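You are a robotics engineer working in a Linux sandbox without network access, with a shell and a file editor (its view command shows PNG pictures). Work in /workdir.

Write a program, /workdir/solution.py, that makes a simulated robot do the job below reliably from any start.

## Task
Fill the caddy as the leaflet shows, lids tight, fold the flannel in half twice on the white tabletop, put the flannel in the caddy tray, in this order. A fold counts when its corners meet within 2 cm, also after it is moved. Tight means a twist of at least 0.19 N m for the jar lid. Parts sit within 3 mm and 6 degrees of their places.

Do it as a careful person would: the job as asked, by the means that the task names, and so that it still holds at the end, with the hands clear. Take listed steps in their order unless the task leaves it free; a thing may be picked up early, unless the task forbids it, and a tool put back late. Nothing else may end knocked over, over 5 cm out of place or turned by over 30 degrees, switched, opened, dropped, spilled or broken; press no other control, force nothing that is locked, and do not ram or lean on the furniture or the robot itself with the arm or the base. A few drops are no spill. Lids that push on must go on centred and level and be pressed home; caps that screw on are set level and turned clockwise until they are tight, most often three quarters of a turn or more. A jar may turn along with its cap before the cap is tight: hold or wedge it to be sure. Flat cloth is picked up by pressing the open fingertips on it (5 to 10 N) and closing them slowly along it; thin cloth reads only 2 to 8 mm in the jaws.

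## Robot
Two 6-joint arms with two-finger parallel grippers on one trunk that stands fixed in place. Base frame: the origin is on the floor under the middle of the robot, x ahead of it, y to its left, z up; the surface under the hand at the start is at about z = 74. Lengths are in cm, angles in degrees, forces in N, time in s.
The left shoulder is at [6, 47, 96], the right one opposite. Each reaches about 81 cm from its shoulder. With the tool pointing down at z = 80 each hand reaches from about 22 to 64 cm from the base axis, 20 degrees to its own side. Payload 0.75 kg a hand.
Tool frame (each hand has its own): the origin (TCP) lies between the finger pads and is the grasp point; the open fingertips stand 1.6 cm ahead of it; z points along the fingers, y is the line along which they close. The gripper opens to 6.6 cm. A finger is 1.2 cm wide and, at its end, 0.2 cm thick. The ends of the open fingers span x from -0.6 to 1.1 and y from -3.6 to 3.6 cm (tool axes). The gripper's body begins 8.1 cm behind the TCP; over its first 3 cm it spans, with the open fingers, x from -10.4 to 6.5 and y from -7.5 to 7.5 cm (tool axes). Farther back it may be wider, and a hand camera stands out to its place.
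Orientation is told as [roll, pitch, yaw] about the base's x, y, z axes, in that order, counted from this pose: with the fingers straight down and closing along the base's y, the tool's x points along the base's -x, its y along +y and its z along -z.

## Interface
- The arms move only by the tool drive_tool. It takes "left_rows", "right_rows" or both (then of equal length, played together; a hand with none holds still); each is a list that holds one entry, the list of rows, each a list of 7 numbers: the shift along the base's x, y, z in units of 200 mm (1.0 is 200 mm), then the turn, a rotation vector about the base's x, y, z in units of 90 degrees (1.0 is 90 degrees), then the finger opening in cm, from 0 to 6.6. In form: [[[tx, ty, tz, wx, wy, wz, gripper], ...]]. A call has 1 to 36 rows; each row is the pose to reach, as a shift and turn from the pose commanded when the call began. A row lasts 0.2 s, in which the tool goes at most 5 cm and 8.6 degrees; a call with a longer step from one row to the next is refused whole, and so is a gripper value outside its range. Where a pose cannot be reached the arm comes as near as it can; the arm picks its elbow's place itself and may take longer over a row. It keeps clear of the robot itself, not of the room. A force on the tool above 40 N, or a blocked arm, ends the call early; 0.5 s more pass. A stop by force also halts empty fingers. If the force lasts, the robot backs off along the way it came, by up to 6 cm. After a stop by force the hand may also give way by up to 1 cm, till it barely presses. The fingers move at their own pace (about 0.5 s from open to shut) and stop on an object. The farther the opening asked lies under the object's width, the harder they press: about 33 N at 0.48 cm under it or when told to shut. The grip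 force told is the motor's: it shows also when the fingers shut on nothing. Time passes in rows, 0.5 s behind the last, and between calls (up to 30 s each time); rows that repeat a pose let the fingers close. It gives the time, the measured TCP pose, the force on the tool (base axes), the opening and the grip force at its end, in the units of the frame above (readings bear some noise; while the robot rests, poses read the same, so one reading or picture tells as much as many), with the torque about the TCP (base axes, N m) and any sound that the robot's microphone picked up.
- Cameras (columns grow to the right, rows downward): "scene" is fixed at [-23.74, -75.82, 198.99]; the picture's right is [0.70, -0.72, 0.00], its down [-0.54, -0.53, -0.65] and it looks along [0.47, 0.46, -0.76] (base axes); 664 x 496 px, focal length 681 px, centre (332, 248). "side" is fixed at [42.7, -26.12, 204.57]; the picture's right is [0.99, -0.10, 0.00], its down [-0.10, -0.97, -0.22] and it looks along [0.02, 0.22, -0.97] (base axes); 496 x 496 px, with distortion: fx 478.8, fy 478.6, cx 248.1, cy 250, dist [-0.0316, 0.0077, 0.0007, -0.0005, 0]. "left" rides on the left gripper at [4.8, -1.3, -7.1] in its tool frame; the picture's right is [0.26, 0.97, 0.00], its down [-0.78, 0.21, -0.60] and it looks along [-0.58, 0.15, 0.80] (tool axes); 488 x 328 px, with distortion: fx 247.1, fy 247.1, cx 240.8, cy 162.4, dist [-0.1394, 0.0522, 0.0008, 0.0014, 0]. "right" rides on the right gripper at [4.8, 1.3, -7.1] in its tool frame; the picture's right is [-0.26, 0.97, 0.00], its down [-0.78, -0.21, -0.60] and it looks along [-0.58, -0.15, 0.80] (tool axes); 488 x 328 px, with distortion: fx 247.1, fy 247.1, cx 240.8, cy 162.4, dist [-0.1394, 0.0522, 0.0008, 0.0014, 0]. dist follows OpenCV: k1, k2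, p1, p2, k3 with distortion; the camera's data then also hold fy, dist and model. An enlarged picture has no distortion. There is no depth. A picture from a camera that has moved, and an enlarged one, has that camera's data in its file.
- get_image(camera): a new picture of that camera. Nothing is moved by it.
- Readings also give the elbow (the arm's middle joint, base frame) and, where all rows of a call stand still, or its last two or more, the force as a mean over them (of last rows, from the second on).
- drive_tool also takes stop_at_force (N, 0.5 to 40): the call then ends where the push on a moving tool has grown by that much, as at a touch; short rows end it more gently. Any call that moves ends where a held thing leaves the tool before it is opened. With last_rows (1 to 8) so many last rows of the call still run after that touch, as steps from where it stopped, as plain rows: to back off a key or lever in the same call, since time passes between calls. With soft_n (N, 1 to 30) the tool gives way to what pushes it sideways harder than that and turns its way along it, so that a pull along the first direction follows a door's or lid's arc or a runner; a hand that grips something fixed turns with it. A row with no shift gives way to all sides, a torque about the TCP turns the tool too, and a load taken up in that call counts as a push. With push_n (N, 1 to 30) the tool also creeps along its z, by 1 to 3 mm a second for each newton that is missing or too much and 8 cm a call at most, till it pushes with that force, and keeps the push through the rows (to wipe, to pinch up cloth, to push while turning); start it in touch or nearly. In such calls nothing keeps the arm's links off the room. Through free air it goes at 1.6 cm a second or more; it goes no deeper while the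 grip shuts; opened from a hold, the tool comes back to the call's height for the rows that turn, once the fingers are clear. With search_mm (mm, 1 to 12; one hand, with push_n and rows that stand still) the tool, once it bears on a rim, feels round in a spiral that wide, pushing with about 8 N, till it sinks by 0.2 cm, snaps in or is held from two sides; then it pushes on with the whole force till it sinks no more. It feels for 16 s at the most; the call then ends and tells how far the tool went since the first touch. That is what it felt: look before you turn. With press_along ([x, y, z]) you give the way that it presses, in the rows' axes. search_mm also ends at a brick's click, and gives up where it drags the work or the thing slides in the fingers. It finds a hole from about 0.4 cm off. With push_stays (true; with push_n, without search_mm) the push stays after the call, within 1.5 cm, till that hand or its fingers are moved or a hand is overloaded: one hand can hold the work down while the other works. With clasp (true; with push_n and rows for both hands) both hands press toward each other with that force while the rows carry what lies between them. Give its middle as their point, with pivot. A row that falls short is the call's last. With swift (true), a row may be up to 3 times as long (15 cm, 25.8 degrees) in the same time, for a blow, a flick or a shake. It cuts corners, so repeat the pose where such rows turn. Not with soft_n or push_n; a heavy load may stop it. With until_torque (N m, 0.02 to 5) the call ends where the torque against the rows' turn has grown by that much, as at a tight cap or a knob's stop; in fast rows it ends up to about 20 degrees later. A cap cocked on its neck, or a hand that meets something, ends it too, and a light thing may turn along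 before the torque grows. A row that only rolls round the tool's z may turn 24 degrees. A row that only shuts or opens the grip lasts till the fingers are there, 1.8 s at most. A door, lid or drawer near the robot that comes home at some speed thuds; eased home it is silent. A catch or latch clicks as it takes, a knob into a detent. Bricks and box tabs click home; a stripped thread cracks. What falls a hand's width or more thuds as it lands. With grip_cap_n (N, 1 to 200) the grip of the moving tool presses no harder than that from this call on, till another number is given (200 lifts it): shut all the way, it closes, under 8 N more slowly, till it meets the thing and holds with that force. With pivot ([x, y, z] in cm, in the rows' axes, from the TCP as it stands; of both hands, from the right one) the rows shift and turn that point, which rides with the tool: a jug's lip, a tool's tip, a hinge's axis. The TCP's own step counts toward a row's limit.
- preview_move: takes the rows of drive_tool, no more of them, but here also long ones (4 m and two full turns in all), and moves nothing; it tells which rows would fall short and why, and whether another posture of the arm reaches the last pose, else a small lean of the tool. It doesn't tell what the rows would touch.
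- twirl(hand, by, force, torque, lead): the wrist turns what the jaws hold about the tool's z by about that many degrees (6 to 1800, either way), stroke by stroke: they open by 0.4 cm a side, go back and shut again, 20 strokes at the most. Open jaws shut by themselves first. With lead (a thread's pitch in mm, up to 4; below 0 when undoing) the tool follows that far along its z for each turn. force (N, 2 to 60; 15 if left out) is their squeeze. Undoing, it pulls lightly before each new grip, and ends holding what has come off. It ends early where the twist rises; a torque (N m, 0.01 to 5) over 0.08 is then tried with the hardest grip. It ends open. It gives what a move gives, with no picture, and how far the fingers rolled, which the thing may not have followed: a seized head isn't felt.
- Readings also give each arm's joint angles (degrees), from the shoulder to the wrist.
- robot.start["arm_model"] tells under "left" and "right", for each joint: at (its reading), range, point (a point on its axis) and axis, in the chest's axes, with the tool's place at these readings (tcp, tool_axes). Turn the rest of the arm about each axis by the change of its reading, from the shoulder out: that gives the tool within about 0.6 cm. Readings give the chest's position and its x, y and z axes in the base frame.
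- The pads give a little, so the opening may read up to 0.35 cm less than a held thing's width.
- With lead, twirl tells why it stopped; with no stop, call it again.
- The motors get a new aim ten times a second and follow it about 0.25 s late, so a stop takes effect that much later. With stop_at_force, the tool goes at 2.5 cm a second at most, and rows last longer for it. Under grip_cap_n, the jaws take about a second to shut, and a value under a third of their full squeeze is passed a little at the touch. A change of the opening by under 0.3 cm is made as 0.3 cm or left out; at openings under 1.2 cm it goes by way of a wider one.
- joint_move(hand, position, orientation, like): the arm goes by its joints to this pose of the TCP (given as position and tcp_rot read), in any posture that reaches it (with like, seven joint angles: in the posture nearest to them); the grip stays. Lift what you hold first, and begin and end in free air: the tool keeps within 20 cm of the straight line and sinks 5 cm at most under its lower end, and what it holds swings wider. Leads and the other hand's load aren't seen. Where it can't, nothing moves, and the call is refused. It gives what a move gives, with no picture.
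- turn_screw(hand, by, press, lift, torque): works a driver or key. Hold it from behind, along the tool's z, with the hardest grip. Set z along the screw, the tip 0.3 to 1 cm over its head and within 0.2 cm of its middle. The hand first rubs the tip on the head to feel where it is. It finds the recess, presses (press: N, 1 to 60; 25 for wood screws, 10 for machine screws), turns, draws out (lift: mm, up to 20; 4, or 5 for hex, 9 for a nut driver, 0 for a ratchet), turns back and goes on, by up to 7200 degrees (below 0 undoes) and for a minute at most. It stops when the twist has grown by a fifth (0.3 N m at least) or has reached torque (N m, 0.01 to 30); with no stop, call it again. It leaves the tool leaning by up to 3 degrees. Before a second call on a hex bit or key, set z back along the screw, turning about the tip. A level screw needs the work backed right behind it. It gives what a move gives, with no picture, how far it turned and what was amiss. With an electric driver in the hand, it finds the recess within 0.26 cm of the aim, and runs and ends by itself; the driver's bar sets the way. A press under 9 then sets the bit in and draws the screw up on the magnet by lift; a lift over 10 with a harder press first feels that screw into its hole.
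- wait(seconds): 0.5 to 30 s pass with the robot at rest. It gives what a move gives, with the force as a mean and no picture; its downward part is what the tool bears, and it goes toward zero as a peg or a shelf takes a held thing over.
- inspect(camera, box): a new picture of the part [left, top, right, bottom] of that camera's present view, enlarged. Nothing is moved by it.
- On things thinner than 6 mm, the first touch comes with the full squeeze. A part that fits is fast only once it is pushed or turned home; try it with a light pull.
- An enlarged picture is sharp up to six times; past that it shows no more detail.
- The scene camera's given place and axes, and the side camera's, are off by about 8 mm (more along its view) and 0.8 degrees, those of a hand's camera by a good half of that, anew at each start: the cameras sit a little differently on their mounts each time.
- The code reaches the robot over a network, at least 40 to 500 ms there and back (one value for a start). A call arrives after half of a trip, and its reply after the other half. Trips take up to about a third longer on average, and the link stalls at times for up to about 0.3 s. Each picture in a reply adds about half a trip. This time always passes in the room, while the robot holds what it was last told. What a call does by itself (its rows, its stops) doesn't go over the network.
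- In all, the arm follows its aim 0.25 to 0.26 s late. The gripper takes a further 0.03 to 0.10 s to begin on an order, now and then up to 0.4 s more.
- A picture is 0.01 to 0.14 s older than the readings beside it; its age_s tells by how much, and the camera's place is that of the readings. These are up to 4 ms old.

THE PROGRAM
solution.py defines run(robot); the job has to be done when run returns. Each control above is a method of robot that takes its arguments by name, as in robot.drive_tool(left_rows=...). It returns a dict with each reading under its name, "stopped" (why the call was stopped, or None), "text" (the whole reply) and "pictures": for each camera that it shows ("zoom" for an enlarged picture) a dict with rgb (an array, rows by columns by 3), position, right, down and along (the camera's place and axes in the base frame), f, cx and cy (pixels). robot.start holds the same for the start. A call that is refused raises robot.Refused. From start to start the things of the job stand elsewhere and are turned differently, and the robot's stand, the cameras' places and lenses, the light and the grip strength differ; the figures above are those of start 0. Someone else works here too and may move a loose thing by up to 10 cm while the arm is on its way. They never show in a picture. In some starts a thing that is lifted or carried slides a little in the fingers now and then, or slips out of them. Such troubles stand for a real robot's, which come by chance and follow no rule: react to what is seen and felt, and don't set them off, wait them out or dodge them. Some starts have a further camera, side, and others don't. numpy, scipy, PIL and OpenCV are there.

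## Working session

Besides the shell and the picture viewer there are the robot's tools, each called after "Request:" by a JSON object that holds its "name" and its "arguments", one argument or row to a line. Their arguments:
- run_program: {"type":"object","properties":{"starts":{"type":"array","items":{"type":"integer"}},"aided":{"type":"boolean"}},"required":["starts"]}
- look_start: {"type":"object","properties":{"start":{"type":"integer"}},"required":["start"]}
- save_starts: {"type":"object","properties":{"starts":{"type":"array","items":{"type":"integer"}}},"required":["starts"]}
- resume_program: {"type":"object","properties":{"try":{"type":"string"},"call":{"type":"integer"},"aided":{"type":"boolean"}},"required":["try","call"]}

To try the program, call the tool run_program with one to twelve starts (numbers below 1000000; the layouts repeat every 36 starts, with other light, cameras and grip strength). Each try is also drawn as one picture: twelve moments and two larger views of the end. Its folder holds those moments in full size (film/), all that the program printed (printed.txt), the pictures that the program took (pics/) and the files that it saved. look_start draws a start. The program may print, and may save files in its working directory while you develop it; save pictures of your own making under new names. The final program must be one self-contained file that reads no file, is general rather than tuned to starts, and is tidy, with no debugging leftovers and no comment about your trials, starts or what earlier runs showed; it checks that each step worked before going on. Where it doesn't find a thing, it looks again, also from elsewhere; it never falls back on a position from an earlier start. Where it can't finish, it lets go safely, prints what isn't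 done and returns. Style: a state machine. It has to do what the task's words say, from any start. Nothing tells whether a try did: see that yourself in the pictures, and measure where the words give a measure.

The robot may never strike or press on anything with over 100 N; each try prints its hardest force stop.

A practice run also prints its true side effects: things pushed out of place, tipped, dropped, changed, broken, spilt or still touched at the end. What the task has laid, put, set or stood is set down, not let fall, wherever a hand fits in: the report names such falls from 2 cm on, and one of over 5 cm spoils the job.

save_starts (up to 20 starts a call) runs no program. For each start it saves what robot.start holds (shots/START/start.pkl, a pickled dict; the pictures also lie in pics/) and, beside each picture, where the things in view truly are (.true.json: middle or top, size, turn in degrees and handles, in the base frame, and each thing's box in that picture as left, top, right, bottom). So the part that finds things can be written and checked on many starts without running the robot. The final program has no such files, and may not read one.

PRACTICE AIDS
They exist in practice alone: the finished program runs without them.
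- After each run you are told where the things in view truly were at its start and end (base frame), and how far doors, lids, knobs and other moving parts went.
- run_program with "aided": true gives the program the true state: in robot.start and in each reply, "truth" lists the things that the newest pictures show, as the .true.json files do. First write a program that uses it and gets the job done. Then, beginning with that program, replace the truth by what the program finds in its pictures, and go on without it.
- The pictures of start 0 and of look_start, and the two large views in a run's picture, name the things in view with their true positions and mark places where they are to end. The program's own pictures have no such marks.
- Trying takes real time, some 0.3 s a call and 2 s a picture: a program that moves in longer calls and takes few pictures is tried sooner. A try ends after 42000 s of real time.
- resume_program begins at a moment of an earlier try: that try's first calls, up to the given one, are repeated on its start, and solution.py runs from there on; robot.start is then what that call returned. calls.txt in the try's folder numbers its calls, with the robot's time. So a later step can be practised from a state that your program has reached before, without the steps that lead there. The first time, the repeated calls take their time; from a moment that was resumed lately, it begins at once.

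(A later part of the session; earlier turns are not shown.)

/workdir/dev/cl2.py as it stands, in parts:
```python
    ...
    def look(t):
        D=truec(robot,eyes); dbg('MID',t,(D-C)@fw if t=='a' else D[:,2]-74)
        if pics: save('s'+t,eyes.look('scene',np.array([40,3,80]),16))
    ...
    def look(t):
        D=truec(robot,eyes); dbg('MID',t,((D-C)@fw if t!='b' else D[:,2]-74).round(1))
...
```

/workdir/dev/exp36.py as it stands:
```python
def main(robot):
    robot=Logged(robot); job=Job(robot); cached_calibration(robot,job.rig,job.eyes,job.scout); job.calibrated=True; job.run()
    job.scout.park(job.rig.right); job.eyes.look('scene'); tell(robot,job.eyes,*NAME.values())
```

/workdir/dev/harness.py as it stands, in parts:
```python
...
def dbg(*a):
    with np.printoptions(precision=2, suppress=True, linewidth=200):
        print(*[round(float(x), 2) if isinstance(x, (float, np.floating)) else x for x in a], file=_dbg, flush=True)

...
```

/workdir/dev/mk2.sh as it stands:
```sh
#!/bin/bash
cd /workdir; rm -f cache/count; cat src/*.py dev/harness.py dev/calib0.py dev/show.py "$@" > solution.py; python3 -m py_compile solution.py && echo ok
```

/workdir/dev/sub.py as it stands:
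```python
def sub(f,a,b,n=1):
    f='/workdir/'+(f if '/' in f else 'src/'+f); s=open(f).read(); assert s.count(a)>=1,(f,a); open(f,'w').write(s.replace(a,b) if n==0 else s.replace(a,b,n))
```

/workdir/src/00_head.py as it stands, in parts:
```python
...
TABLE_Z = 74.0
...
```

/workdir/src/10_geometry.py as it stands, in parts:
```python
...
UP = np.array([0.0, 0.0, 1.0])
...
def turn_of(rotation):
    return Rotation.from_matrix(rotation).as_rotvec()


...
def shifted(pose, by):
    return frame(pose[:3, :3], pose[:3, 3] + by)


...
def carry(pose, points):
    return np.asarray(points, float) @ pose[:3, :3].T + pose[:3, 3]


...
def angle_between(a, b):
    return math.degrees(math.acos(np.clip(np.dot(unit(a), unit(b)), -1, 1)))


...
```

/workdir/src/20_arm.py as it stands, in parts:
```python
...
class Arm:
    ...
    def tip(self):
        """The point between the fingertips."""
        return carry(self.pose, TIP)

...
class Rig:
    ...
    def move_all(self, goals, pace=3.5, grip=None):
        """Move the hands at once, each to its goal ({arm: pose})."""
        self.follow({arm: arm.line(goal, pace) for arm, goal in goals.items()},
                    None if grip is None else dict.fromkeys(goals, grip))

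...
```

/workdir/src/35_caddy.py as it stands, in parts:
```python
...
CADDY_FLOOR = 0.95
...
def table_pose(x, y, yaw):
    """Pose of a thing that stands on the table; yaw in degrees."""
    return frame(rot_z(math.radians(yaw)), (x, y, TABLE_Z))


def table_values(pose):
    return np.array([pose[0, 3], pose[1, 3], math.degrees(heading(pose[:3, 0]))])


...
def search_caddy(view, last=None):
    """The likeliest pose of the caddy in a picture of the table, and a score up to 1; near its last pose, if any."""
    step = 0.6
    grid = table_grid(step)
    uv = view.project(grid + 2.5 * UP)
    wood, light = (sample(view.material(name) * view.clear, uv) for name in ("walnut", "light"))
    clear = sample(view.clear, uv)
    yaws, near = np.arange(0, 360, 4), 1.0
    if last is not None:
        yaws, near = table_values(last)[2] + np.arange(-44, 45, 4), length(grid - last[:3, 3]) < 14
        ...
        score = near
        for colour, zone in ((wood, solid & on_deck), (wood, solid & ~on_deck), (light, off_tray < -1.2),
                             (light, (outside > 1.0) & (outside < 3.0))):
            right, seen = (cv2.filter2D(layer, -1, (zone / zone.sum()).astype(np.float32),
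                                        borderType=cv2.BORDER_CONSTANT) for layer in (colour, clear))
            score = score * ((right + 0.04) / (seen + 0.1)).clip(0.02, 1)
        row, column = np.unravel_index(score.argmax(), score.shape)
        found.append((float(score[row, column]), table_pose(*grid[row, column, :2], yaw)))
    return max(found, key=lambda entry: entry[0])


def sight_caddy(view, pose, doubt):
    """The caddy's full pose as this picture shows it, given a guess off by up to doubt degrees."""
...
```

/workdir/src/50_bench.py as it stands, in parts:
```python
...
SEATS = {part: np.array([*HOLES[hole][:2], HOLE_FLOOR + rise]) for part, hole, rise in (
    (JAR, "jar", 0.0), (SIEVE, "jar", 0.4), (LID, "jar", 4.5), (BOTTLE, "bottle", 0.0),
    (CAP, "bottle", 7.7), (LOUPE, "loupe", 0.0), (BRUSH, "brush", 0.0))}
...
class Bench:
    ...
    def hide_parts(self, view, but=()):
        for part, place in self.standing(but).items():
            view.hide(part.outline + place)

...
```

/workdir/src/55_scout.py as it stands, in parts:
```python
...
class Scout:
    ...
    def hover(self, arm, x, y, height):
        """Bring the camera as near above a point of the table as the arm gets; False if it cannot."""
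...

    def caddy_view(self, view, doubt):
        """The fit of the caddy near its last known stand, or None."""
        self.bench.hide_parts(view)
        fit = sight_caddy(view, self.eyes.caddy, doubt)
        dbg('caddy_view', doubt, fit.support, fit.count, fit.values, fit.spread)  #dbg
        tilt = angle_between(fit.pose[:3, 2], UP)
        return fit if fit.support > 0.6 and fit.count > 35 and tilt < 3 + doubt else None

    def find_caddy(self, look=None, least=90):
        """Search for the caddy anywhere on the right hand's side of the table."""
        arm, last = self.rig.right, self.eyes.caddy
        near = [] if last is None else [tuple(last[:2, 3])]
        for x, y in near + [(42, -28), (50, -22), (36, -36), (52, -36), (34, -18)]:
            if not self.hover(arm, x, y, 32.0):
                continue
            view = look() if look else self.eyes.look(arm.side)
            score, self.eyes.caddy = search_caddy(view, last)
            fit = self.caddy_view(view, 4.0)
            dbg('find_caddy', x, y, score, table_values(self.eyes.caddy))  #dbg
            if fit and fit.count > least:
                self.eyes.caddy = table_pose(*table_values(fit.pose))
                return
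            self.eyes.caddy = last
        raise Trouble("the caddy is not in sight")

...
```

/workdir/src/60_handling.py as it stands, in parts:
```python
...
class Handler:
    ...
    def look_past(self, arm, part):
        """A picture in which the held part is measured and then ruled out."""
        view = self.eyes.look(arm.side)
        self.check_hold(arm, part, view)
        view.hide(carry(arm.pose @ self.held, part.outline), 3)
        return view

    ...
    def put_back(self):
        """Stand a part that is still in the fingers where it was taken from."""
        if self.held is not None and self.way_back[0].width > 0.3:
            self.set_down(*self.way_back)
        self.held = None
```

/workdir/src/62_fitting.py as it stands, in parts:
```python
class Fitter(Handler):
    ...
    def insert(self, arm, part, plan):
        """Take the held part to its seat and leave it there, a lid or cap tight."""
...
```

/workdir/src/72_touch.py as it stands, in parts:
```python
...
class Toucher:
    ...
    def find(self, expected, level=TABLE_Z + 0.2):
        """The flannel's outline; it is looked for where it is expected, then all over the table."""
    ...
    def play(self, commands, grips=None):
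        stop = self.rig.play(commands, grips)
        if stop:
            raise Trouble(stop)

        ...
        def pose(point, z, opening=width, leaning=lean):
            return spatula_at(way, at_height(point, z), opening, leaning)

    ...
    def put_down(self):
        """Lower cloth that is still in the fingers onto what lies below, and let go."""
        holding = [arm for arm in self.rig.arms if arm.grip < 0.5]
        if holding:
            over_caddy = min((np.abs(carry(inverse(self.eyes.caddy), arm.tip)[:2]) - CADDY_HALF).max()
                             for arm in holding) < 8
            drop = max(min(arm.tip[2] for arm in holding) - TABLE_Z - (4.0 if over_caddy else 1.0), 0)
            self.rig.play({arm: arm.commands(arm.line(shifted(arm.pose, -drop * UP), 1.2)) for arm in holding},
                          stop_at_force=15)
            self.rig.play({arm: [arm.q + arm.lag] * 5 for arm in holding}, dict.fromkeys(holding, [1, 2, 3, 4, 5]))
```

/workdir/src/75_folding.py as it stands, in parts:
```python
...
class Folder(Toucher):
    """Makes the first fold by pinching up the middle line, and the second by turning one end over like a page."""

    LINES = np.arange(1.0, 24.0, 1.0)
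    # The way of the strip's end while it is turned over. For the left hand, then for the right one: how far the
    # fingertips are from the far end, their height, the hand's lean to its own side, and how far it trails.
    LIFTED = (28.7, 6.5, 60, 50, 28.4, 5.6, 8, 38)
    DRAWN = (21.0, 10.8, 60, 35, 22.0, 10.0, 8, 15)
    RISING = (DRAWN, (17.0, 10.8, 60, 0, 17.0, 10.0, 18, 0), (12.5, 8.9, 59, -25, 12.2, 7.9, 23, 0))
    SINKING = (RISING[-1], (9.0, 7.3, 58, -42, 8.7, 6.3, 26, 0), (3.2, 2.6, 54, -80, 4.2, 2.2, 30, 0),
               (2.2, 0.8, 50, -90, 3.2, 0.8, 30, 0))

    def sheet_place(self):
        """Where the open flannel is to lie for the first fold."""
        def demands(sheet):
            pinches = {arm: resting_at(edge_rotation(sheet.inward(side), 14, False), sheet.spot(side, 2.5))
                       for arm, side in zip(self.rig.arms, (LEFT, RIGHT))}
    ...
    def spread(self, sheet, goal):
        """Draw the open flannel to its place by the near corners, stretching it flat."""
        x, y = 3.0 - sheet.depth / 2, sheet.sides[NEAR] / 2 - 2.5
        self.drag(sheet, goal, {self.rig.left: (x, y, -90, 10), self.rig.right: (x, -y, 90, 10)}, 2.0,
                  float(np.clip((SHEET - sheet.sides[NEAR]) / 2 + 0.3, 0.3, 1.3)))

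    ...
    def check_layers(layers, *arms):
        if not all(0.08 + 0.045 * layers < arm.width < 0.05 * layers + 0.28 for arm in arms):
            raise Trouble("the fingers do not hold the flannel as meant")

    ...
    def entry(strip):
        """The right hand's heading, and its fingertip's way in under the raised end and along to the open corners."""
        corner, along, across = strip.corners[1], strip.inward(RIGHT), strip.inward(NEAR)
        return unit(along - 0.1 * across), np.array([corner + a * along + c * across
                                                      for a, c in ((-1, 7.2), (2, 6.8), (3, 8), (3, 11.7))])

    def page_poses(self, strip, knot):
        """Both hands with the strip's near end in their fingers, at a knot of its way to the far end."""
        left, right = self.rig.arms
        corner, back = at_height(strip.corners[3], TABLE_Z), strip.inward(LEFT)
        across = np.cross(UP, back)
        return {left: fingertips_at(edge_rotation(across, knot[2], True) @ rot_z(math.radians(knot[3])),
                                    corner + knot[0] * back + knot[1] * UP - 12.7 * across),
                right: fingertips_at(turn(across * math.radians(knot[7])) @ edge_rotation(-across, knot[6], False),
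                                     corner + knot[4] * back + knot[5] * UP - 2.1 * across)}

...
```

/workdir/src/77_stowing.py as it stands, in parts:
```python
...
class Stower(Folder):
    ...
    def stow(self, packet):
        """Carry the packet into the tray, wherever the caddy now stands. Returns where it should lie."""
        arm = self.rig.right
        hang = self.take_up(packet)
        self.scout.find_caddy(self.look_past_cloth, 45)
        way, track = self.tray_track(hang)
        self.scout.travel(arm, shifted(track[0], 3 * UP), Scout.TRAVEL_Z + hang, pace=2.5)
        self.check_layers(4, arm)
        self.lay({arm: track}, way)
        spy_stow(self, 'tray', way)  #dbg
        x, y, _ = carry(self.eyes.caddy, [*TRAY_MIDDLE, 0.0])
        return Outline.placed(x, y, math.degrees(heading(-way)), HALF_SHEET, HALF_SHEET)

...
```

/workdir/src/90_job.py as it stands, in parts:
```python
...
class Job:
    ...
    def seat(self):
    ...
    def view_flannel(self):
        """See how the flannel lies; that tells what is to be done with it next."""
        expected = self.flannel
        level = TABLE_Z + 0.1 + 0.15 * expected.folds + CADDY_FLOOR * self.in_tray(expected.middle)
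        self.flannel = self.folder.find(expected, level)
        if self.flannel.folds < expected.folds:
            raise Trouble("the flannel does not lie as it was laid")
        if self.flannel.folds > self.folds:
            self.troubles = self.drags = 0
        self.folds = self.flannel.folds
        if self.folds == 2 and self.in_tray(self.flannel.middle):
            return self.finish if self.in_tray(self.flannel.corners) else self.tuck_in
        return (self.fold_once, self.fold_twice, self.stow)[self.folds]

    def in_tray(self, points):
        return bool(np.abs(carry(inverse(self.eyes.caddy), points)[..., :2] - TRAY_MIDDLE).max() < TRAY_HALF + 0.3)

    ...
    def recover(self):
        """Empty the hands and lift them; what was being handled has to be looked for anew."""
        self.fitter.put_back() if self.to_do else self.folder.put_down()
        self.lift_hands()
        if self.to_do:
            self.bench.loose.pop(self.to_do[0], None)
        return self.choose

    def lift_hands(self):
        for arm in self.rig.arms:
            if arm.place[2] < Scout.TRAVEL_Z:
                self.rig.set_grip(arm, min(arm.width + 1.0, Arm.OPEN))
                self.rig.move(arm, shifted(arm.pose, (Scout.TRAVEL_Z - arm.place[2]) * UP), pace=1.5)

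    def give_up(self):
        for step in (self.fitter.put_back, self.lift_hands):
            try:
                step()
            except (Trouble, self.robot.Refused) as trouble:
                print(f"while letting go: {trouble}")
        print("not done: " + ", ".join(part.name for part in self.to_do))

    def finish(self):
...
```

```bash
cd /workdir && cat src/20_arm.py
```

```text
TIP = np.array([0.0, 0.0, 1.6])


class Arm:
    """One arm: where it truly is, and which commands take it to a pose.

    The joints read off by constant angles (zero) and the camera sits a little
    off its given place (mount); both are found by calibration. Each joint also
    rests beside its command, by its sag under gravity and by its friction.
    """

    OPEN = 6.6
    SAG = np.radians([0.0, 0.14, 0.11, 0.42, 0.40, 0.0])
    FRICTION = np.radians([0.14, 0.19, 0.10, 0.15, 0.18, 0.16])
    GIVE = np.radians([0.14, 0.14, 0.11, 0.42, 0.40, 0.40])
    LOAD_FRICTION = np.radians([0.0, 0.08, 0.08, 0.0, 0.0, 0.0])

    def __init__(self, side, start):
        self.side = side
        self.kin = Kinematics(start["arm_model"][side], np.array(start["chest position"]))
        self.read(start)
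        self.zero = np.zeros(6)
        self.given_mount = inverse(self.kin.forward(self.q)) @ given_pose(start["pictures"][side])
        self.mount = self.given_mount
        self.lag = self.slack(self.q)[0]
        self.grip = self.OPEN

    def read(self, reply):
        side = self.side
        turned = Rotation.from_euler("xyz", reply[side + "_tcp_rot"], degrees=True).as_matrix()
        self.q = self.kin.backward(frame(turned @ HAND_DOWN, reply[side + "_position"]))
        self.width = reply[side + "_grip_width"]
        self.force = np.array(reply.get(side + "_mean force") or reply[side + "_contact_force"])
        self.moment = np.array(reply[side + "_moment"])

    @property
    def pose(self):
        return self.pose_at(self.q)

    @property
    def place(self):
        return self.pose[:3, 3]

    @property
    def tip(self):
        """The point between the fingertips."""
        return carry(self.pose, TIP)

    @property
    def lowest(self):
        """The height of the fingertips' lowest corner."""
        corners = [TIP + (x, side * (self.width / 2 + 0.1), 0) for x in (-0.6, 0.6) for side in (-1, 1)]
        return carry(self.pose, corners)[:, 2].min()

    def pose_at(self, q):
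        return self.kin.forward(q + self.zero)

    def joints_for(self, pose):
        return self.kin.backward(pose) - self.zero

    def reaches(self, pose, elbow=32.0, twist=80.0):
        """Whether the pose is in reach, clear of joint limits and of a stretched elbow."""
        q = self.joints_for(pose)
        margin = np.radians([5, 3, 3, 175 - twist, 4, 6])
        return bool(np.all(q > self.kin.low + margin) and np.all(q < self.kin.high - margin)
                    and math.radians(elbow) < q[2] < math.radians(152) and q[4] > 0.25)

    def drawn_in(self, pose):
        """The pose, moved toward the shoulder as far as it takes to come within reach."""
        way = -toward(self.bearing(pose[:3, 3]))
        options = [shifted(pose, step * way) for step in np.arange(0.0, 10.0, 0.5)]
        return next((option for option in options if self.joints_for(option)[2] > math.radians(24)), pose)

    def bearing(self, point):
        return heading(point - self.kin.shoulder)

    def slack(self, q):
        """Middle and half width of the band in which a command moves no joint."""
        pose, axes, pivots = self.kin.chain(q)
        weights = ((7.8, (pivots[1] + pivots[2]) / 2, 2), (7.8, (pivots[2] + pivots[3]) / 2, 3),
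                   (8.8, pivots[4] + 9.0 * pose[:3, 2] - 1.5 * pose[:3, 0], 6))
        load = np.zeros(6)
        for weight, point, joints in weights:
            load[:joints] += (axes * np.cross((point - pivots) / 100, -weight * UP)).sum(1)[:joints]
        return -self.SAG * load, self.FRICTION + self.LOAD_FRICTION * np.abs(load)

    def line(self, goal, pace, start=None, least=2):
        """Joint angles, one set a row, along a straight line with a soft start and end."""
        q0 = self.q if start is None else start
        q1, begin = self.joints_for(goal), self.pose_at(q0)
        shift = goal[:3, 3] - begin[:3, 3]
        tip = swing(begin[:3, 2], goal[:3, 2])
        turning = math.degrees(length(tip) + abs(q1[5] - q0[5]) / 2)
        count = max(least, math.ceil(1.3 * max(length(shift) / pace, turning / min(7.0, 3 * pace))))
        steps = np.minimum(np.minimum(np.arange(1, count + 1), np.arange(count, 0, -1)),
                           max(1.0, count / 4))
        path = []
        for part in np.cumsum(steps) / steps.sum():
            pose = frame(turn(tip * part) @ begin[:3, :3], begin[:3, 3] + shift * part)
            path.append(np.append(self.joints_for(pose)[:5], q0[5] + (q1[5] - q0[5]) * part))
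        return path

    def route(self, goals, pace):
        path = []
        for goal in goals:
            path += self.line(goal, pace, path[-1] if path else None)
        return path

    def commands(self, path):
        """Joint commands that make the joints follow the path despite sag and friction."""
        middle, half = self.slack(self.q)
        side = np.clip((self.lag - middle) / half, -1, 1)
        result, before = [], self.q
        for q in path:
            side = np.clip(side + (q - before) / math.radians(0.04), -1, 1)
            middle, half = self.slack(q)
            result.append(q + middle + half * side)
            before = q
        return result

    def pressing(self, command, force):
        """The command, moved on so far that the fingertips bear down with that force."""
        return command + self.GIVE * self.kin.torques(command, -force * UP, carry(self.kin.forward(command), TIP))

    def relax(self, gain):
        """In free air the lag lies within the slack: draw the estimate toward it."""
        middle, half = self.slack(self.q)
        self.lag += gain * (np.clip(self.lag, middle - half, middle + half) - self.lag)


class Rig:
    """Both arms, and the calls that move them."""

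    def __init__(self, robot):
        self.robot = robot
        self.left = Arm("left", robot.start)
        self.right = Arm("right", robot.start)
        self.arms = (self.left, self.right)

    def other(self, arm):
        return self.right if arm is self.left else self.left

    def call(self, name, **arguments):
        aims = [arm.q + arm.lag for arm in self.arms]
        reply = getattr(self.robot, name)(**arguments)
        for arm, aim in zip(self.arms, aims):
            arm.read(reply)
            arm.lag = aim - arm.q
        return reply

    def play(self, commands, grips=None, **options):
        """Send joint commands ({arm: one a row}); returns why the arms stopped early, or None."""
        arms = list(commands)
        count = max(len(commands[arm]) for arm in arms)
        tracks = {}
        for arm in arms:
            grip = np.atleast_1d((grips or {}).get(arm, arm.grip))
            tracks[arm] = np.array([np.append(commands[arm][min(k, len(commands[arm]) - 1)],
                                              grip[min(k, len(grip) - 1)]) for k in range(count)])
        tracks = self.subdivide(tracks)
        while len(tracks[arms[0]]):
            rows = {arm: self.rows(arm, tracks[arm][:36]) for arm in arms}
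            count = min(len(some) for some in rows.values())
            reply = self.call("drive_tool", **{arm.side + "_rows": [rows[arm][:count]] for arm in arms},
                              **options)
            for arm in arms:
                arm.grip = float(tracks[arm][count - 1, 6])
                arm.lag = tracks[arm][count - 1, :6] - arm.q
                tracks[arm] = tracks[arm][count:]
            if reply["stopped"]:
                for arm in arms:
                    arm.lag = np.zeros(6)
                return reply["stopped"]
            if "out of reach" in reply["text"]:
                for arm in arms:
                    arm.lag = arm.slack(arm.q)[0]
                return "a hand is out of reach"
        return None

    @staticmethod
    def subdivide(tracks):
        """Put in rows wherever a step would be longer than the robot takes."""
        last = {arm: np.append(arm.q + arm.lag, tracks[arm][0, 6]) for arm in tracks}
        result = {arm: [] for arm in tracks}
        for rows in zip(*tracks.values()):
            need = 1
            for arm, row in zip(tracks, rows):
                step = inverse(arm.kin.forward(last[arm])) @ arm.kin.forward(row)
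                need = max(need, math.ceil(length(step[:3, 3]) / 4.6),
                           math.ceil(math.degrees(length(turn_of(step[:3, :3]))) / 8.0))
            for arm, row in zip(tracks, rows):
                result[arm] += list(np.linspace(last[arm], row, need + 1)[1:])
                last[arm] = row
        return {arm: np.array(rows) for arm, rows in result.items()}

    @staticmethod
    def rows(arm, track):
        """The track's first rows, as far as they stay within a half turn."""
        base, rows = arm.kin.forward(arm.q + arm.lag), []
        for row in track:
            pose = arm.kin.forward(row)
            turned = np.degrees(turn_of(pose[:3, :3] @ base[:3, :3].T))
            if length(turned) > 170:
                break
            rows.append([float(v) for v in (*(pose[:3, 3] - base[:3, 3]) / 20, *turned / 90,
                                            np.clip(row[6], 0, Arm.OPEN))])
        return rows

    def follow(self, paths, grips=None, touching=False, **options):
        """Run joint paths ({arm: path}); a stop is a trouble."""
        stop = self.play({arm: arm.commands(path) for arm, path in paths.items()}, grips, **options)
        if stop:
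            raise Trouble(stop)
        if not touching:
            for arm in paths:
                arm.relax(0.6)

    def move(self, arm, *goals, pace=3.5, grip=None, touching=False):
        self.follow({arm: arm.route(goals, pace)}, None if grip is None else {arm: grip}, touching)

    def move_all(self, goals, pace=3.5, grip=None):
        """Move the hands at once, each to its goal ({arm: pose})."""
        self.follow({arm: arm.line(goal, pace) for arm, goal in goals.items()},
                    None if grip is None else dict.fromkeys(goals, grip))

    def settle(self, arm, goal, tip=0.0, within=0.05, tries=6):
        """Correct the hand until the point that far ahead of the TCP is on its goal."""
        for attempt in range(tries + 1):
            miss = carry(goal, tip * UP) - carry(arm.pose, tip * UP)
            if (length(miss[:2]) < within and abs(miss[2]) < 3 * within) or attempt == tries:
                return length(miss[:2])
            self.follow({arm: arm.line(goal, 1.0, least=3)})

    def press(self, arm, goal, force, pace=0.6):
        """Move to the goal and bear down there; returns how far the hand stays above it."""
        commands = arm.commands(arm.line(goal, pace, least=3))
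        forces = np.linspace(0, force, 2 + math.ceil(force / 4))[1:]
        stop = self.play({arm: commands + [arm.pressing(commands[-1], f) for f in forces]})
        if stop:
            raise Trouble(stop)
        return arm.place[2] - goal[2, 3]

    def set_grip(self, arm, width, rows=2, **options):
        widths = np.linspace(arm.grip, width, rows + 1)[1:] if rows > 2 else width
        return self.play({arm: [arm.q + arm.lag] * rows}, {arm: widths}, **options)
```

```bash
cd /workdir && cat src/60_handling.py src/62_fitting.py
```

```text
# ---------------------------------------------------------------- handling the parts

PAD = np.array([0.0, 0.0, 0.9])
Plan = namedtuple("Plan", "score lean pick_yaw place_yaw")

# What a part is set into or onto, and the height of that rim above the part's seat.
HOSTS = {SIEVE: (JAR, 5.2), LID: (JAR, 1.1), CAP: (BOTTLE, 1.3)}


def grasp_pose(part, foot, yaw, lean):
    """The hand's pose for holding an upright part; lean tips the hand about its closing axis."""
    rotation = hand_rotation(yaw, lean)
    return frame(rotation, foot + (part.hold + 0.7 + 0.5 * math.sin(lean)) * UP - rotation @ PAD)


def opening_for(part, room):
    return min(Arm.OPEN, part.width + 2 * room)


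class Handler:
    """Picks parts up and sets them down on the table."""

    def __init__(self, rig, eyes, bench, scout):
        self.rig, self.eyes, self.bench, self.scout = rig, eyes, bench, scout
        self.held = None
        self.way_back = None
        self.on_top = None

    def best_yaw(self, arm, part, foot, lean, obstacles):
        """The score and yaw of the hand's freest approach to a part that stands there."""
        options = [(-9.0, 0.0)]
        for turned in np.radians(np.arange(-150, 151, 15)):
            yaw = arm.bearing(foot) + turned
            pose = grasp_pose(part, foot, yaw, lean)
            if arm.reaches(pose, 28) and arm.reaches(shifted(pose, 11 * UP), 15):
                gap = min(hand_gap(carry(inverse(pose), obstacles), opening_for(part, 0.8)),
                          self.bench.room_gap(pose), 1.8)
                options.append((gap - 0.15 * abs(turned) - 1.5 * lean, yaw))
        return max(options)

    def around_seat(self, part):
        return self.bench.obstacles([part, SIEVE, *HOSTS.get(part, ())[:1]], False)

    def plan(self, arm, part, source, target=None):
        """The best way for a hand to take the part from source to a spot on the table or to its seat."""
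        around = self.bench.obstacles([part])
        there = around if target is not None else self.around_seat(part)
        plans = []
        for lean in np.radians([0] if part in (SIEVE, LID) and target is None else [0, 12, 24]):
            scores, yaws = zip(self.best_yaw(arm, part, source, lean, around),
                               self.best_yaw(arm, part, self.bench.seat(part) if target is None else target, lean, there))
            plans.append(Plan(min(scores), lean, *yaws))
            if min(scores) > 1.2:
                break
        return max(plans)

    def staging(self, part):
        """A spot where the left hand can leave the part for the right one, and the left hand's plan."""
        options = []
        for spot in self.bench.free_spots(part)[:60:3]:
            plan = self.plan(self.rig.left, part, self.bench.loose[part], spot)
            options.append((min(plan.score, self.plan(self.rig.right, part, spot).score), -len(options), spot, plan))
            if options[-1][0] > 0.9:
                break
        if not options or max(options)[0] < -0.3:
            raise Trouble(f"no way to hand the {part.name} over")
        return max(options)[2:]

    def pick(self, arm, part, plan):
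        """Take the part, after a close look has shown where exactly it stands."""
        rig, foot = self.rig, self.bench.loose[part]
        above = (part.top - part.hold + 2.0) * UP
        self.scout.park(rig.other(arm))
        self.scout.travel(arm, shifted(grasp_pose(part, foot, plan.pick_yaw, plan.lean), above), grip=Arm.OPEN)
        view = self.eyes.look(arm.side, foot + part.top / 2 * UP, part.radius + part.top / 4 + 1.5)
        fit = fit_standing(view, part, foot, 1.2, 0.4)
        dbg('pick', arm.side, part.name, np.array(plan), 'fit', fit.pose[:3, 3] - foot, fit.support, fit.count)  #dbg
        show('pick', view, part, fit.pose)  #dbg
        if not convinces(fit, part, True):
            raise Trouble(f"the {part.name} is not where it was")
        foot = fit.pose[:3, 3]
        self.bench.put(part, foot)
        goal = grasp_pose(part, foot, plan.pick_yaw, plan.lean)
        rig.move(arm, shifted(goal, above - 0.8 * UP), pace=1.0, grip=opening_for(part, 0.8))
        rig.move(arm, shifted(goal, 0.5 * UP), pace=1.3)
        miss = rig.settle(arm, goal, PAD[2], 0.1, 3)
        rig.set_grip(arm, part.width - 0.3, 4)
        rig.set_grip(arm, 0.0)
        dbg('gripped', arm.width, miss, arm.place - goal[:3, 3])  #dbg
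        if abs(arm.width - part.width + 0.15) > 0.45:
            raise Trouble(f"the {part.name} is not in the jaws")
        self.held = inverse(arm.pose) @ frame(None, foot)
        self.held[1, 3] = 0.0
        self.way_back = (arm, part, foot, plan._replace(place_yaw=plan.pick_yaw))
        del self.bench.loose[part]
        rig.move(arm, shifted(arm.pose, 2.5 * UP), pace=1.2)
        self.check_hold(arm, part, self.eyes.look(arm.side))

    def check_hold(self, arm, part, view):
        """Measure how the part sits in the fingers; it may have slid since the last look."""
        if arm.width < 0.3:
            raise Trouble(f"the {part.name} slipped out of the fingers")
        pad = arm.pose @ frame(None, PAD)

        def refit(pose, reaches):
            return fit_model([view], part.edges, lambda v: pad @ nudge([*v, 0.0]) @ inverse(pad) @ pose,
                             [0.2, 0.08, 0.3, 0.7, 2.0], reaches)

        before = arm.pose @ self.held
        fit = refit(before, (14, 9, 6, 4, 3, 2))
        dbg('hold', part.name, arm.width, fit.values, fit.spread, fit.support, fit.count)  #dbg
        if fit.support < 0.75:
            slid = max((fit_model([view], part.edges, lambda v, s=slide: before @ frame(None, v - s * UP),
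                                  [0.04, 0.04, 0.2], (6, 4, 2)) for slide in np.arange(0, 2.5, 0.4)), key=merit)
            if before[2, 3] - slid.pose[2, 3] > 0.35:
                dbg('SLID', part.name, before[2, 3] - slid.pose[2, 3], merit(fit), merit(slid), merit(refit(slid.pose, (9, 6, 4, 3, 2))))  #dbg
                fit = max(fit, refit(slid.pose, (9, 6, 4, 3, 2)), key=merit)
        show('hold', view, part, fit.pose)  #dbg
        if fit.support > 0.4 and fit.count > 12:
            self.held = inverse(arm.pose) @ fit.pose
        elif abs(arm.width - part.width + 0.15) > 0.45:
            raise Trouble(f"the {part.name} has shifted in the fingers")

    def look_past(self, arm, part):
        """A picture in which the held part is measured and then ruled out."""
        view = self.eyes.look(arm.side)
        self.check_hold(arm, part, view)
        view.hide(carry(arm.pose @ self.held, part.outline), 3)
        return view

    def hand_for(self, foot, plan):
        """The hand's pose that stands the held part upright on that point."""
        rotation = hand_rotation(plan.place_yaw, plan.lean)
        tilt = swing(rotation @ self.held[:3, 2], UP)
        if length(tilt) > math.radians(1.5):
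            rotation = turn(tilt) @ rotation
        return frame(rotation, foot - rotation @ self.held[:3, 3])

    def bring(self, arm, foot, plan):
        """Carry the held part, clear of all others, until its foot is at that point."""
        goal = self.hand_for(foot, plan)
        self.scout.travel(arm, goal, goal[2, 3] - foot[2] + TABLE_Z + 12.0, pace=3.0)

    def let_go(self, arm, part, room):
        """Open the fingers a little and draw them straight up, off the part."""
        opening = opening_for(part, room)
        self.rig.follow({arm: [arm.q] * 4}, {arm: np.linspace(min(part.width + 0.1, opening), opening, 3)})
        self.held = None
        self.rig.move(arm, shifted(arm.pose, (part.top - part.hold + 2.5) * UP), pace=1.3)

    def set_down(self, arm, part, spot, plan):
        self.bring(arm, spot + 2.0 * UP, plan)
        self.check_hold(arm, part, self.eyes.look(arm.side))
        goal = self.hand_for(spot, plan)
        self.rig.move(arm, shifted(goal, 0.6 * UP), pace=0.8)
        above = self.rig.press(arm, shifted(goal, -0.2 * UP), 3.0, 0.3)
        dbg('set_down', above - 0.2, arm.force)  #dbg
        self.bench.put(part, carry(arm.pose, self.held[:3, 3]))
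        self.let_go(arm, part, 0.8)

    def put_back(self):
        """Stand a part that is still in the fingers where it was taken from."""
        if self.held is not None and self.way_back[0].width > 0.3:
            self.set_down(*self.way_back)
        self.held = None
class Fitter(Handler):
    """Seats the parts in the caddy, with the right hand."""

    TIGHT = 0.22
    ROLL = 24.0
    NUDGES = 0.14 * np.array([(0, 0), (0, 0), (1, 0), (-1, 0), (0, 1), (0, -1)])

    def approach(self, arm, part, plan):
        """Carry the part over its seat, wherever the caddy now stands; returns the plan that suits."""
        for _ in range(3):
            self.bring(arm, at_height(self.bench.seat(part), TABLE_Z + 13.0 + 2.0 * (part is CAP)), plan)
            fit = self.scout.caddy_view(self.look_past(arm, part), 4.0)
            if fit:
                dbg('high', carry(fit.pose, SEATS[part]) - self.bench.seat(part), np.degrees(turn_of(fit.pose[:3, :3] @ self.eyes.caddy[:3, :3].T)))  #dbg
                self.eyes.caddy = table_pose(*table_values(fit.pose))
                return plan
            self.scout.find_caddy(lambda: self.look_past(arm, part))
            score, yaw = self.best_yaw(arm, part, self.bench.seat(part), plan.lean, self.around_seat(part))
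            if score < 0:
                raise Trouble(f"the {part.name}'s seat cannot be reached with this grip")
            plan = plan._replace(place_yaw=yaw)
        raise Trouble("the caddy is not where it was")

    def refit_caddy(self, view, part):
        """The caddy's pose as a close picture shows it around the part's seat."""
        self.bench.hide_parts(view)
        about = frame(None, self.bench.seat(part))
        fit = fit_model([view], caddy_edges, lambda v: about @ nudge(v) @ inverse(about) @ self.eyes.caddy,
                        [0.2, 0.2, 0.12, 0.3, 0.3, 0.3], (8, 6, 4, 3, 2))
        dbg('low', fit.values, fit.spread, fit.support, fit.count)  #dbg
        show('caddy', view, None, fit.pose)  #dbg
        if fit.support < 0.5:
            raise Trouble("the caddy is not where it was")
        return fit.pose

    def enter(self, arm, part, plan):
        """Lower the part past the rim of its seat; returns the hand's pose for the seated part."""
        rig, rim = self.rig, HOSTS.get(part, (None, CADDY_TOP - HOLE_FLOOR))[1]
        for nudged in self.NUDGES:
            rig.move(arm, self.hand_for(self.bench.seat(part) + (rim + 2.2) * UP, plan), pace=2.0)
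            seat = carry(self.refit_caddy(self.look_past(arm, part), part), SEATS[part])
            goal = self.hand_for(seat + rot_z(plan.place_yaw)[:, :2] @ nudged, plan)
            rig.move(arm, shifted(goal, (rim + 0.9) * UP), pace=1.2)
            miss = rig.settle(arm, shifted(goal, (rim + 0.4) * UP), self.held[2, 3])
            above = rig.press(arm, shifted(goal, (rim - 0.8) * UP), 0.0, 0.35)
            dbg('enter', part.name, miss, above, carry(arm.pose, self.held[:3, 3]) - seat, arm.force)  #dbg
            if above < (0.62 if part is LID else 0.3):
                return goal
            rig.move(arm, shifted(arm.pose, 1.2 * UP), pace=0.8)
        raise Trouble(f"the {part.name} does not go into its seat")

    def insert(self, arm, part, plan):
        """Take the held part to its seat and leave it there, a lid or cap tight."""
        goal = self.enter(arm, part, self.approach(arm, part, plan))
        if part is LID:
            self.catch_thread(arm, goal)
        else:
            rise, force = {SIEVE: (0.4, 0.0), CAP: (-0.2, 12.0)}.get(part, (-0.2, 4.0))
            above = self.rig.press(arm, shifted(goal, rise * UP), force, 0.7) + rise
            dbg('down', above, arm.place - goal[:3, 3], arm.force)  #dbg
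            if above > 0.9:
                raise Trouble(f"the {part.name} is stuck on its way down")
        top = carry(goal, self.held[:3, 3]) + part.top * UP
        self.let_go(arm, part, 0.22 if part is SIEVE else 0.6)
        self.bench.seated.append(part)
        self.on_top = frame(goal[:3, :3], top - goal[:3, :3] @ TIP)

    def bear(self, arm, pose, push, wanted, roll=0.0):
        """Bear down in line with the pose, rolling the wrist; returns the push that comes nearer the wanted force."""
        q = arm.joints_for(frame(pose[:3, :3], at_height(pose[:3, 3], arm.place[2])))
        command = np.append(arm.pressing(q + arm.slack(q)[0], push)[:5], arm.q[5])
        stop = self.rig.play({arm: [command + step * np.eye(6)[5] for step in np.radians(np.linspace(0, roll, 4)[1:])]})
        dbg('bear', push, roll, 'tau', -arm.moment @ arm.pose[:3, 2], arm.force, arm.place - pose[:3, 3], (stop or '')[:40], spin(self.rig.robot))  #dbg
        if stop:
            raise Trouble(stop)
        return float(np.clip(push + 0.5 * (wanted - arm.force[2]), wanted, 1.7 * wanted + 4.0))

    def catch_thread(self, arm, seated):
        push = 22.0
        for _ in range(min(6, int((165 - math.degrees(arm.q[5])) / self.ROLL))):
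            push = self.bear(arm, seated, push, 15.0, self.ROLL)

    def tighten_lid(self):
        """Turn the lid clockwise under the fingertips, whose push holds the jar until the lid is tight."""
        rig, arm, twists = self.rig, self.rig.right, []
        begin = arm.pose_at(np.append(arm.joints_for(self.on_top)[:5], math.radians(-160)))
        for _ in range(5):
            self.scout.travel(arm, shifted(begin, 1.5 * UP), begin[2, 3] + 1.5, grip=4.2)
            rig.settle(arm, shifted(begin, 1.0 * UP), TIP[2], 0.08, 3)
            rig.press(arm, begin, 10.0)
            push, tight = 38.0, False
            while arm.q[5] < math.radians(140) and not tight:
                push = self.bear(arm, begin, push, 29.0, self.ROLL)
                twists.append(-arm.moment @ arm.pose[:3, 2])
                tight = len(twists) * self.ROLL > 560 and np.mean(twists[-5:]) > self.TIGHT
            rig.move(arm, shifted(arm.pose, (3.0 if tight else 1.2) * UP), pace=1.0)
            if tight:
                return
        raise Trouble("the lid does not get tight")

    def press_cap(self):
        """Press the cap home with the shut fingertips."""
        rig, arm = self.rig, self.rig.right
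        self.scout.travel(arm, shifted(self.on_top, 1.5 * UP), self.on_top[2, 3] + 1.5, grip=0.0, pace=1.5)
        rig.settle(arm, shifted(self.on_top, 0.8 * UP), TIP[2], 0.1, 3)
        rig.press(arm, shifted(self.on_top, -0.2 * UP), 12.0)
        push = 28.0
        for _ in range(8):
            push = self.bear(arm, self.on_top, push, 35.0)
            if arm.force[2] > 31.0:
                return rig.move(arm, shifted(self.on_top, 3.0 * UP), pace=1.0)
        raise Trouble("the cap could not be pressed firmly")

    def is_seated(self, part):
        """Look, from just above it, whether the part sits where it belongs."""
        arm, seat = self.rig.right, self.bench.seat(part)
        if arm.grip < Arm.OPEN:
            self.rig.set_grip(arm, Arm.OPEN)
        view = self.eyes.look(arm.side)
        hidden = 3.4 if part is SIEVE else CADDY_TOP - SEATS[part][2]
        fit = fit_model([view], lambda *seen: part.edges(*seen, hidden), lambda v: frame(None, seat) @ nudge([*v, 0.0]),
                        [0.3, 0.3, 0.4, 2.0, 2.0], (10, 6, 4, 3, 2))
        show('done', view, part, fit.pose)  #dbg
        off = fit.pose[:3, 3] - carry(self.refit_caddy(view, part), SEATS[part])
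        dbg('seated', part.name, off, fit.values[3:], fit.spread, fit.support, fit.count)  #dbg
        return (fit.support > 0.25 and length(off[:2]) < 0.4 and length(fit.values[3:]) < 5.0
                and off[2] < (0.25 if part in (LID, CAP) else 0.45))
```

```bash
cd /workdir && grep -h "^caddy_view" runs/083*/debug.txt runs/102*/debug.txt | python3 -c "
import sys,re,numpy as np
R=np.array([[float(x) for x in re.findall(r'-?[0-9.]+',l)] for l in sys.stdin])
ok=R[R[:,1]>.6]; print(len(R),len(ok)); np.set_printoptions(precision=2,suppress=True)
print(np.percentile(ok[:,[1,2,9,10,14]],[0,5,50,95,100],axis=0))"
```

```text
64 64
[[  0.82  53.     0.02   0.02   0.12]
 [  0.88  71.35   0.03   0.02   0.14]
 [  0.97 134.5    0.05   0.04   0.21]
 [  1.   212.55   0.15   0.14   0.67]
 [  1.   255.     0.41   0.43   1.46]]
```

```bash
cd /workdir && python3 - <<'E'
import sys; sys.path.insert(0,'dev')
from sub import sub
sub('55_scout.py','''    def caddy_view(self, view, doubt):
        """The fit of the caddy near its last known stand, or None."""
        self.bench.hide_parts(view)
        fit = sight_caddy(view, self.eyes.caddy, doubt)
        dbg('caddy_view', doubt, fit.support, fit.count, fit.values, fit.spread)  #dbg
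        tilt = angle_between(fit.pose[:3, 2], UP)
        return fit if fit.support > 0.6 and fit.count > 35 and tilt < 3 + doubt else None

    def find_caddy(self, look=None, least=90):
        """Search for the caddy anywhere on the right hand's side of the table."""
''','''    def caddy_view(self, view, guess, least=35):
        """Take the caddy's stand from a picture, if that many of its edges pin it down near the guess."""
        last, self.eyes.caddy = self.eyes.caddy, guess
        self.bench.hide_parts(view)
        fit = sight_caddy(view, guess, 4.0)
        dbg('caddy_view', fit.support, fit.count, table_values(fit.pose), fit.spread[[0, 1, 5]])  #dbg
        seen = (fit.support > 0.6 and fit.count > least and fit.spread[:2].max() < 0.6
                and angle_between(fit.pose[:3, 2], UP) < 7)
        self.eyes.caddy = table_pose(*table_values(fit.pose)) if seen else last
        return seen

    def find_caddy(self, look=None, least=90, aside=0.0):
        """Search for the caddy anywhere on the right hand's side of the table, aiming that far to its right."""
''')
sub('55_scout.py','''            if not self.hover(arm, x, y, 32.0):
                continue
            view = look() if look else self.eyes.look(arm.side)
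            score, self.eyes.caddy = search_caddy(view, last)
            fit = self.caddy_view(view, 4.0)
            dbg('find_caddy', x, y, score, table_values(self.eyes.caddy))  #dbg
            if fit and fit.count > least:
                self.eyes.caddy = table_pose(*table_values(fit.pose))
                return
            self.eyes.caddy = last
''','''            if self.hover(arm, x, y - aside, 32.0):
                view = look() if look else self.eyes.look(arm.side)
                if self.caddy_view(view, search_caddy(view, last), least):
                    return
''')
sub('35_caddy.py','''    return max(found, key=lambda entry: entry[0])
''','''    return max(found, key=lambda entry: entry[0])[1]
''')
sub('35_caddy.py','''The likeliest pose of the caddy in a picture of the table, and a score up to 1; near its last pose, if any.''','''The likeliest pose of the caddy in a picture of the table; near its last pose, if there is one.''')
sub('62_fitting.py','''            fit = self.scout.caddy_view(self.look_past(arm, part), 4.0)
            if fit:
                dbg('high', carry(fit.pose, SEATS[part]) - self.bench.seat(part), np.degrees(turn_of(fit.pose[:3, :3] @ self.eyes.caddy[:3, :3].T)))  #dbg
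                self.eyes.caddy = table_pose(*table_values(fit.pose))
                return plan
''','''            if self.scout.caddy_view(self.look_past(arm, part), self.eyes.caddy):
                return plan
''')
sub('77_stowing.py','self.scout.find_caddy(self.look_past_cloth, 45)','self.scout.find_caddy(self.look_past_cloth, 45, 7.0)')
sub('75_folding.py','''    # fingertips are from the far end, their height, the hand's lean to its own side, and how far it trails.
    LIFTED = (28.7, 6.5, 60, 50, 28.4, 5.6, 8, 38)
    DRAWN = (21.0, 10.8, 60, 35, 22.0, 10.0, 8, 15)
''','''    # fingertips are from the far end, their height, the hand's lean to its own side, and how far it trails.
    LIFTED = (28.7, 6.5, 60, 50, 28.4, 5.6, 8, 38)
    DRAWN = (21.0, 10.8, 60, 35, 22.0, 10.0, 8, 15)
''')
sub('75_folding.py','''        across = np.cross(UP, back)
        return {left''','''        across = np.cross(UP, back)
        corner = corner - np.interp(knot[4], (3.0, 12.0), (0.4, 0.0)) * across
        return {left''')
sub('75_folding.py','0.08 + 0.045 * layers <','0.03 + 0.055 * layers <')
sub('72_touch.py','''            self.rig.play({arm: [arm.q + arm.lag] * 5 for arm in holding}, dict.fromkeys(holding, [1, 2, 3, 4, 5]))
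''','''            self.rig.play({arm: [arm.q + arm.lag] * 3 for arm in holding}, dict.fromkeys(holding, [0.7, 1.4, 2.0]))
        low = [arm for arm in self.rig.arms if arm.tip[2] < TABLE_Z + 5]
        if low:
            self.rig.move_all({arm: shifted(arm.pose, 0.5 * UP - 6 * arm.pose[:3, 2]) for arm in low}, 1.0)
''')
sub('72_touch.py','"""Lower cloth that is still in the fingers onto what lies below, and let go."""','"""Lower cloth that is still in the fingers onto what lies below, let go and draw the fingers out."""')
sub('90_job.py','''        level = TABLE_Z + 0.1 + 0.15 * expected.folds + CADDY_FLOOR * self.in_tray(expected.middle)
        self.flannel = self.folder.find(expected, level)
''','''        stowed = self.in_tray(expected.middle)
        if stowed:
            self.scout.find_caddy(self.folder.look_past_cloth, 45)
        self.flannel = self.folder.find(expected, TABLE_Z + 0.1 + 0.15 * expected.folds + CADDY_FLOOR * stowed)
''')
sub('90_job.py','''        self.fitter.put_back() if self.to_do else self.folder.put_down()
        self.lift_hands()
        if self.to_do:
            self.bench.loose.pop(self.to_do[0], None)
        return self.choose
''','''        self.empty_hands()
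        self.lift_hands()
        if self.to_do:
            self.bench.loose.pop(self.to_do[0], None)
        return self.choose

    def empty_hands(self):
        if self.to_do:
            self.fitter.put_back()
        else:
            self.folder.put_down()
''')
sub('90_job.py','for step in (self.fitter.put_back, self.lift_hands):','for step in (self.empty_hands, self.lift_hands):')
sub('90_job.py','''        print("not done: " + ", ".join(part.name for part in self.to_do))
''','''        steps = ["fold the flannel once", "fold it again", "put it in the tray"][self.folds:]
        print("not done: " + ", ".join([f"seat the {part.name}" for part in self.to_do] + steps))
''')
E
grep -n "caddy_view\|search_caddy" src/*.py dev/calib0.py dev/tq17.py dev/rs.py; cat dev/calib0.py | head -50; dev/mk2.sh dev/exp36.py; cat dev/cs.sh dev/sum.sh
```

```text
src/35_caddy.py:74:def search_caddy(view, last=None):
src/55_scout.py:76:    def caddy_view(self, view, guess, least=35):
src/55_scout.py:81:        dbg('caddy_view', fit.support, fit.count, table_values(fit.pose), fit.spread[[0, 1, 5]])  #dbg
src/55_scout.py:94:                if self.caddy_view(view, search_caddy(view, last), least):
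src/62_fitting.py:12:            if self.scout.caddy_view(self.look_past(arm, part), self.eyes.caddy):
def cached_calibration(robot,rig,eyes,scout):
    key='/workdir/cache/c2_'+'_'.join(str(v) for v in robot.start['left_position']+robot.start['right_position'])
    if _os.path.exists(key):
        eyes.errors,eyes.caddy=_pk.load(open(key,'rb'))
        for arm,errors in zip(rig.arms,eyes.errors.reshape(2,12)): arm.zero,arm.mount=np.radians(errors[:6]),arm.given_mount@nudge(errors[6:])
    else:
        for k in range(3):
            try: scout.calibrate(); break
            except Trouble as e: dbg('TROUBLE',e)
        _pk.dump((eyes.errors,eyes.caddy),open(key,'wb'))
def counter():
    f='/workdir/cache/count'; import fcntl
    with open(f,'a+') as h:
        fcntl.flock(h,fcntl.LOCK_EX); h.seek(0); n=len(h.read()); h.write('x')
    return n
def resumed_job(raw,run):
    robot=Logged(raw); now=robot.start; robot.start=_pk.load(open('/workdir/runs/%s/log.pkl'%run,'rb'))[3]
    for c,p in robot.start['pictures'].items(): p['rgb']=cv2.imread('/workdir/runs/%s/pics/000_%s.png'%(run,c))[:,:,::-1]
    job=Job(robot); cached_calibration(robot,job.rig,job.eyes,job.scout); job.calibrated=True
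    for a in job.rig.arms: a.read(now); a.lag=a.slack(a.q)[0]; a.grip=min(a.width,6.6)
    return robot,job
ok
#!/bin/bash
# cloth summary of a run
cd /workdir; for d in runs/$1_*; do echo "== ${d#runs/}"; grep -E "${2:-SEEN|PINCH|BITE|SCOOP|TROUBLE|CRASH|Error}" $d/debug.txt | sed 's/  */ /g; s/\[ /[/g' | cut -c1-${3:-150}; tail -1 $d/printed.txt; done
#!/bin/bash
# usage: sum.sh RUN pattern
cd /workdir; for d in $(ls -d runs/$1_*); do echo -n "${d#runs/*start}: "; grep -E "$2" $d/debug.txt | tr -s ' ' | tr '\n' '|' | sed "s/'//g"; echo; done | sort -k3 -n
```

```bash
cd /workdir && python3 - <<'E'
import sys; sys.path.insert(0,'dev')
from sub import sub
sub('72_touch.py','shifted(arm.pose, 0.5 * UP - 6 * arm.pose[:3, 2])','shifted(arm.pose, 2.2 * UP - 4 * arm.pose[:3, 2])')
E
dev/mk2.sh dev/exp36.py
```

```text
ok
```

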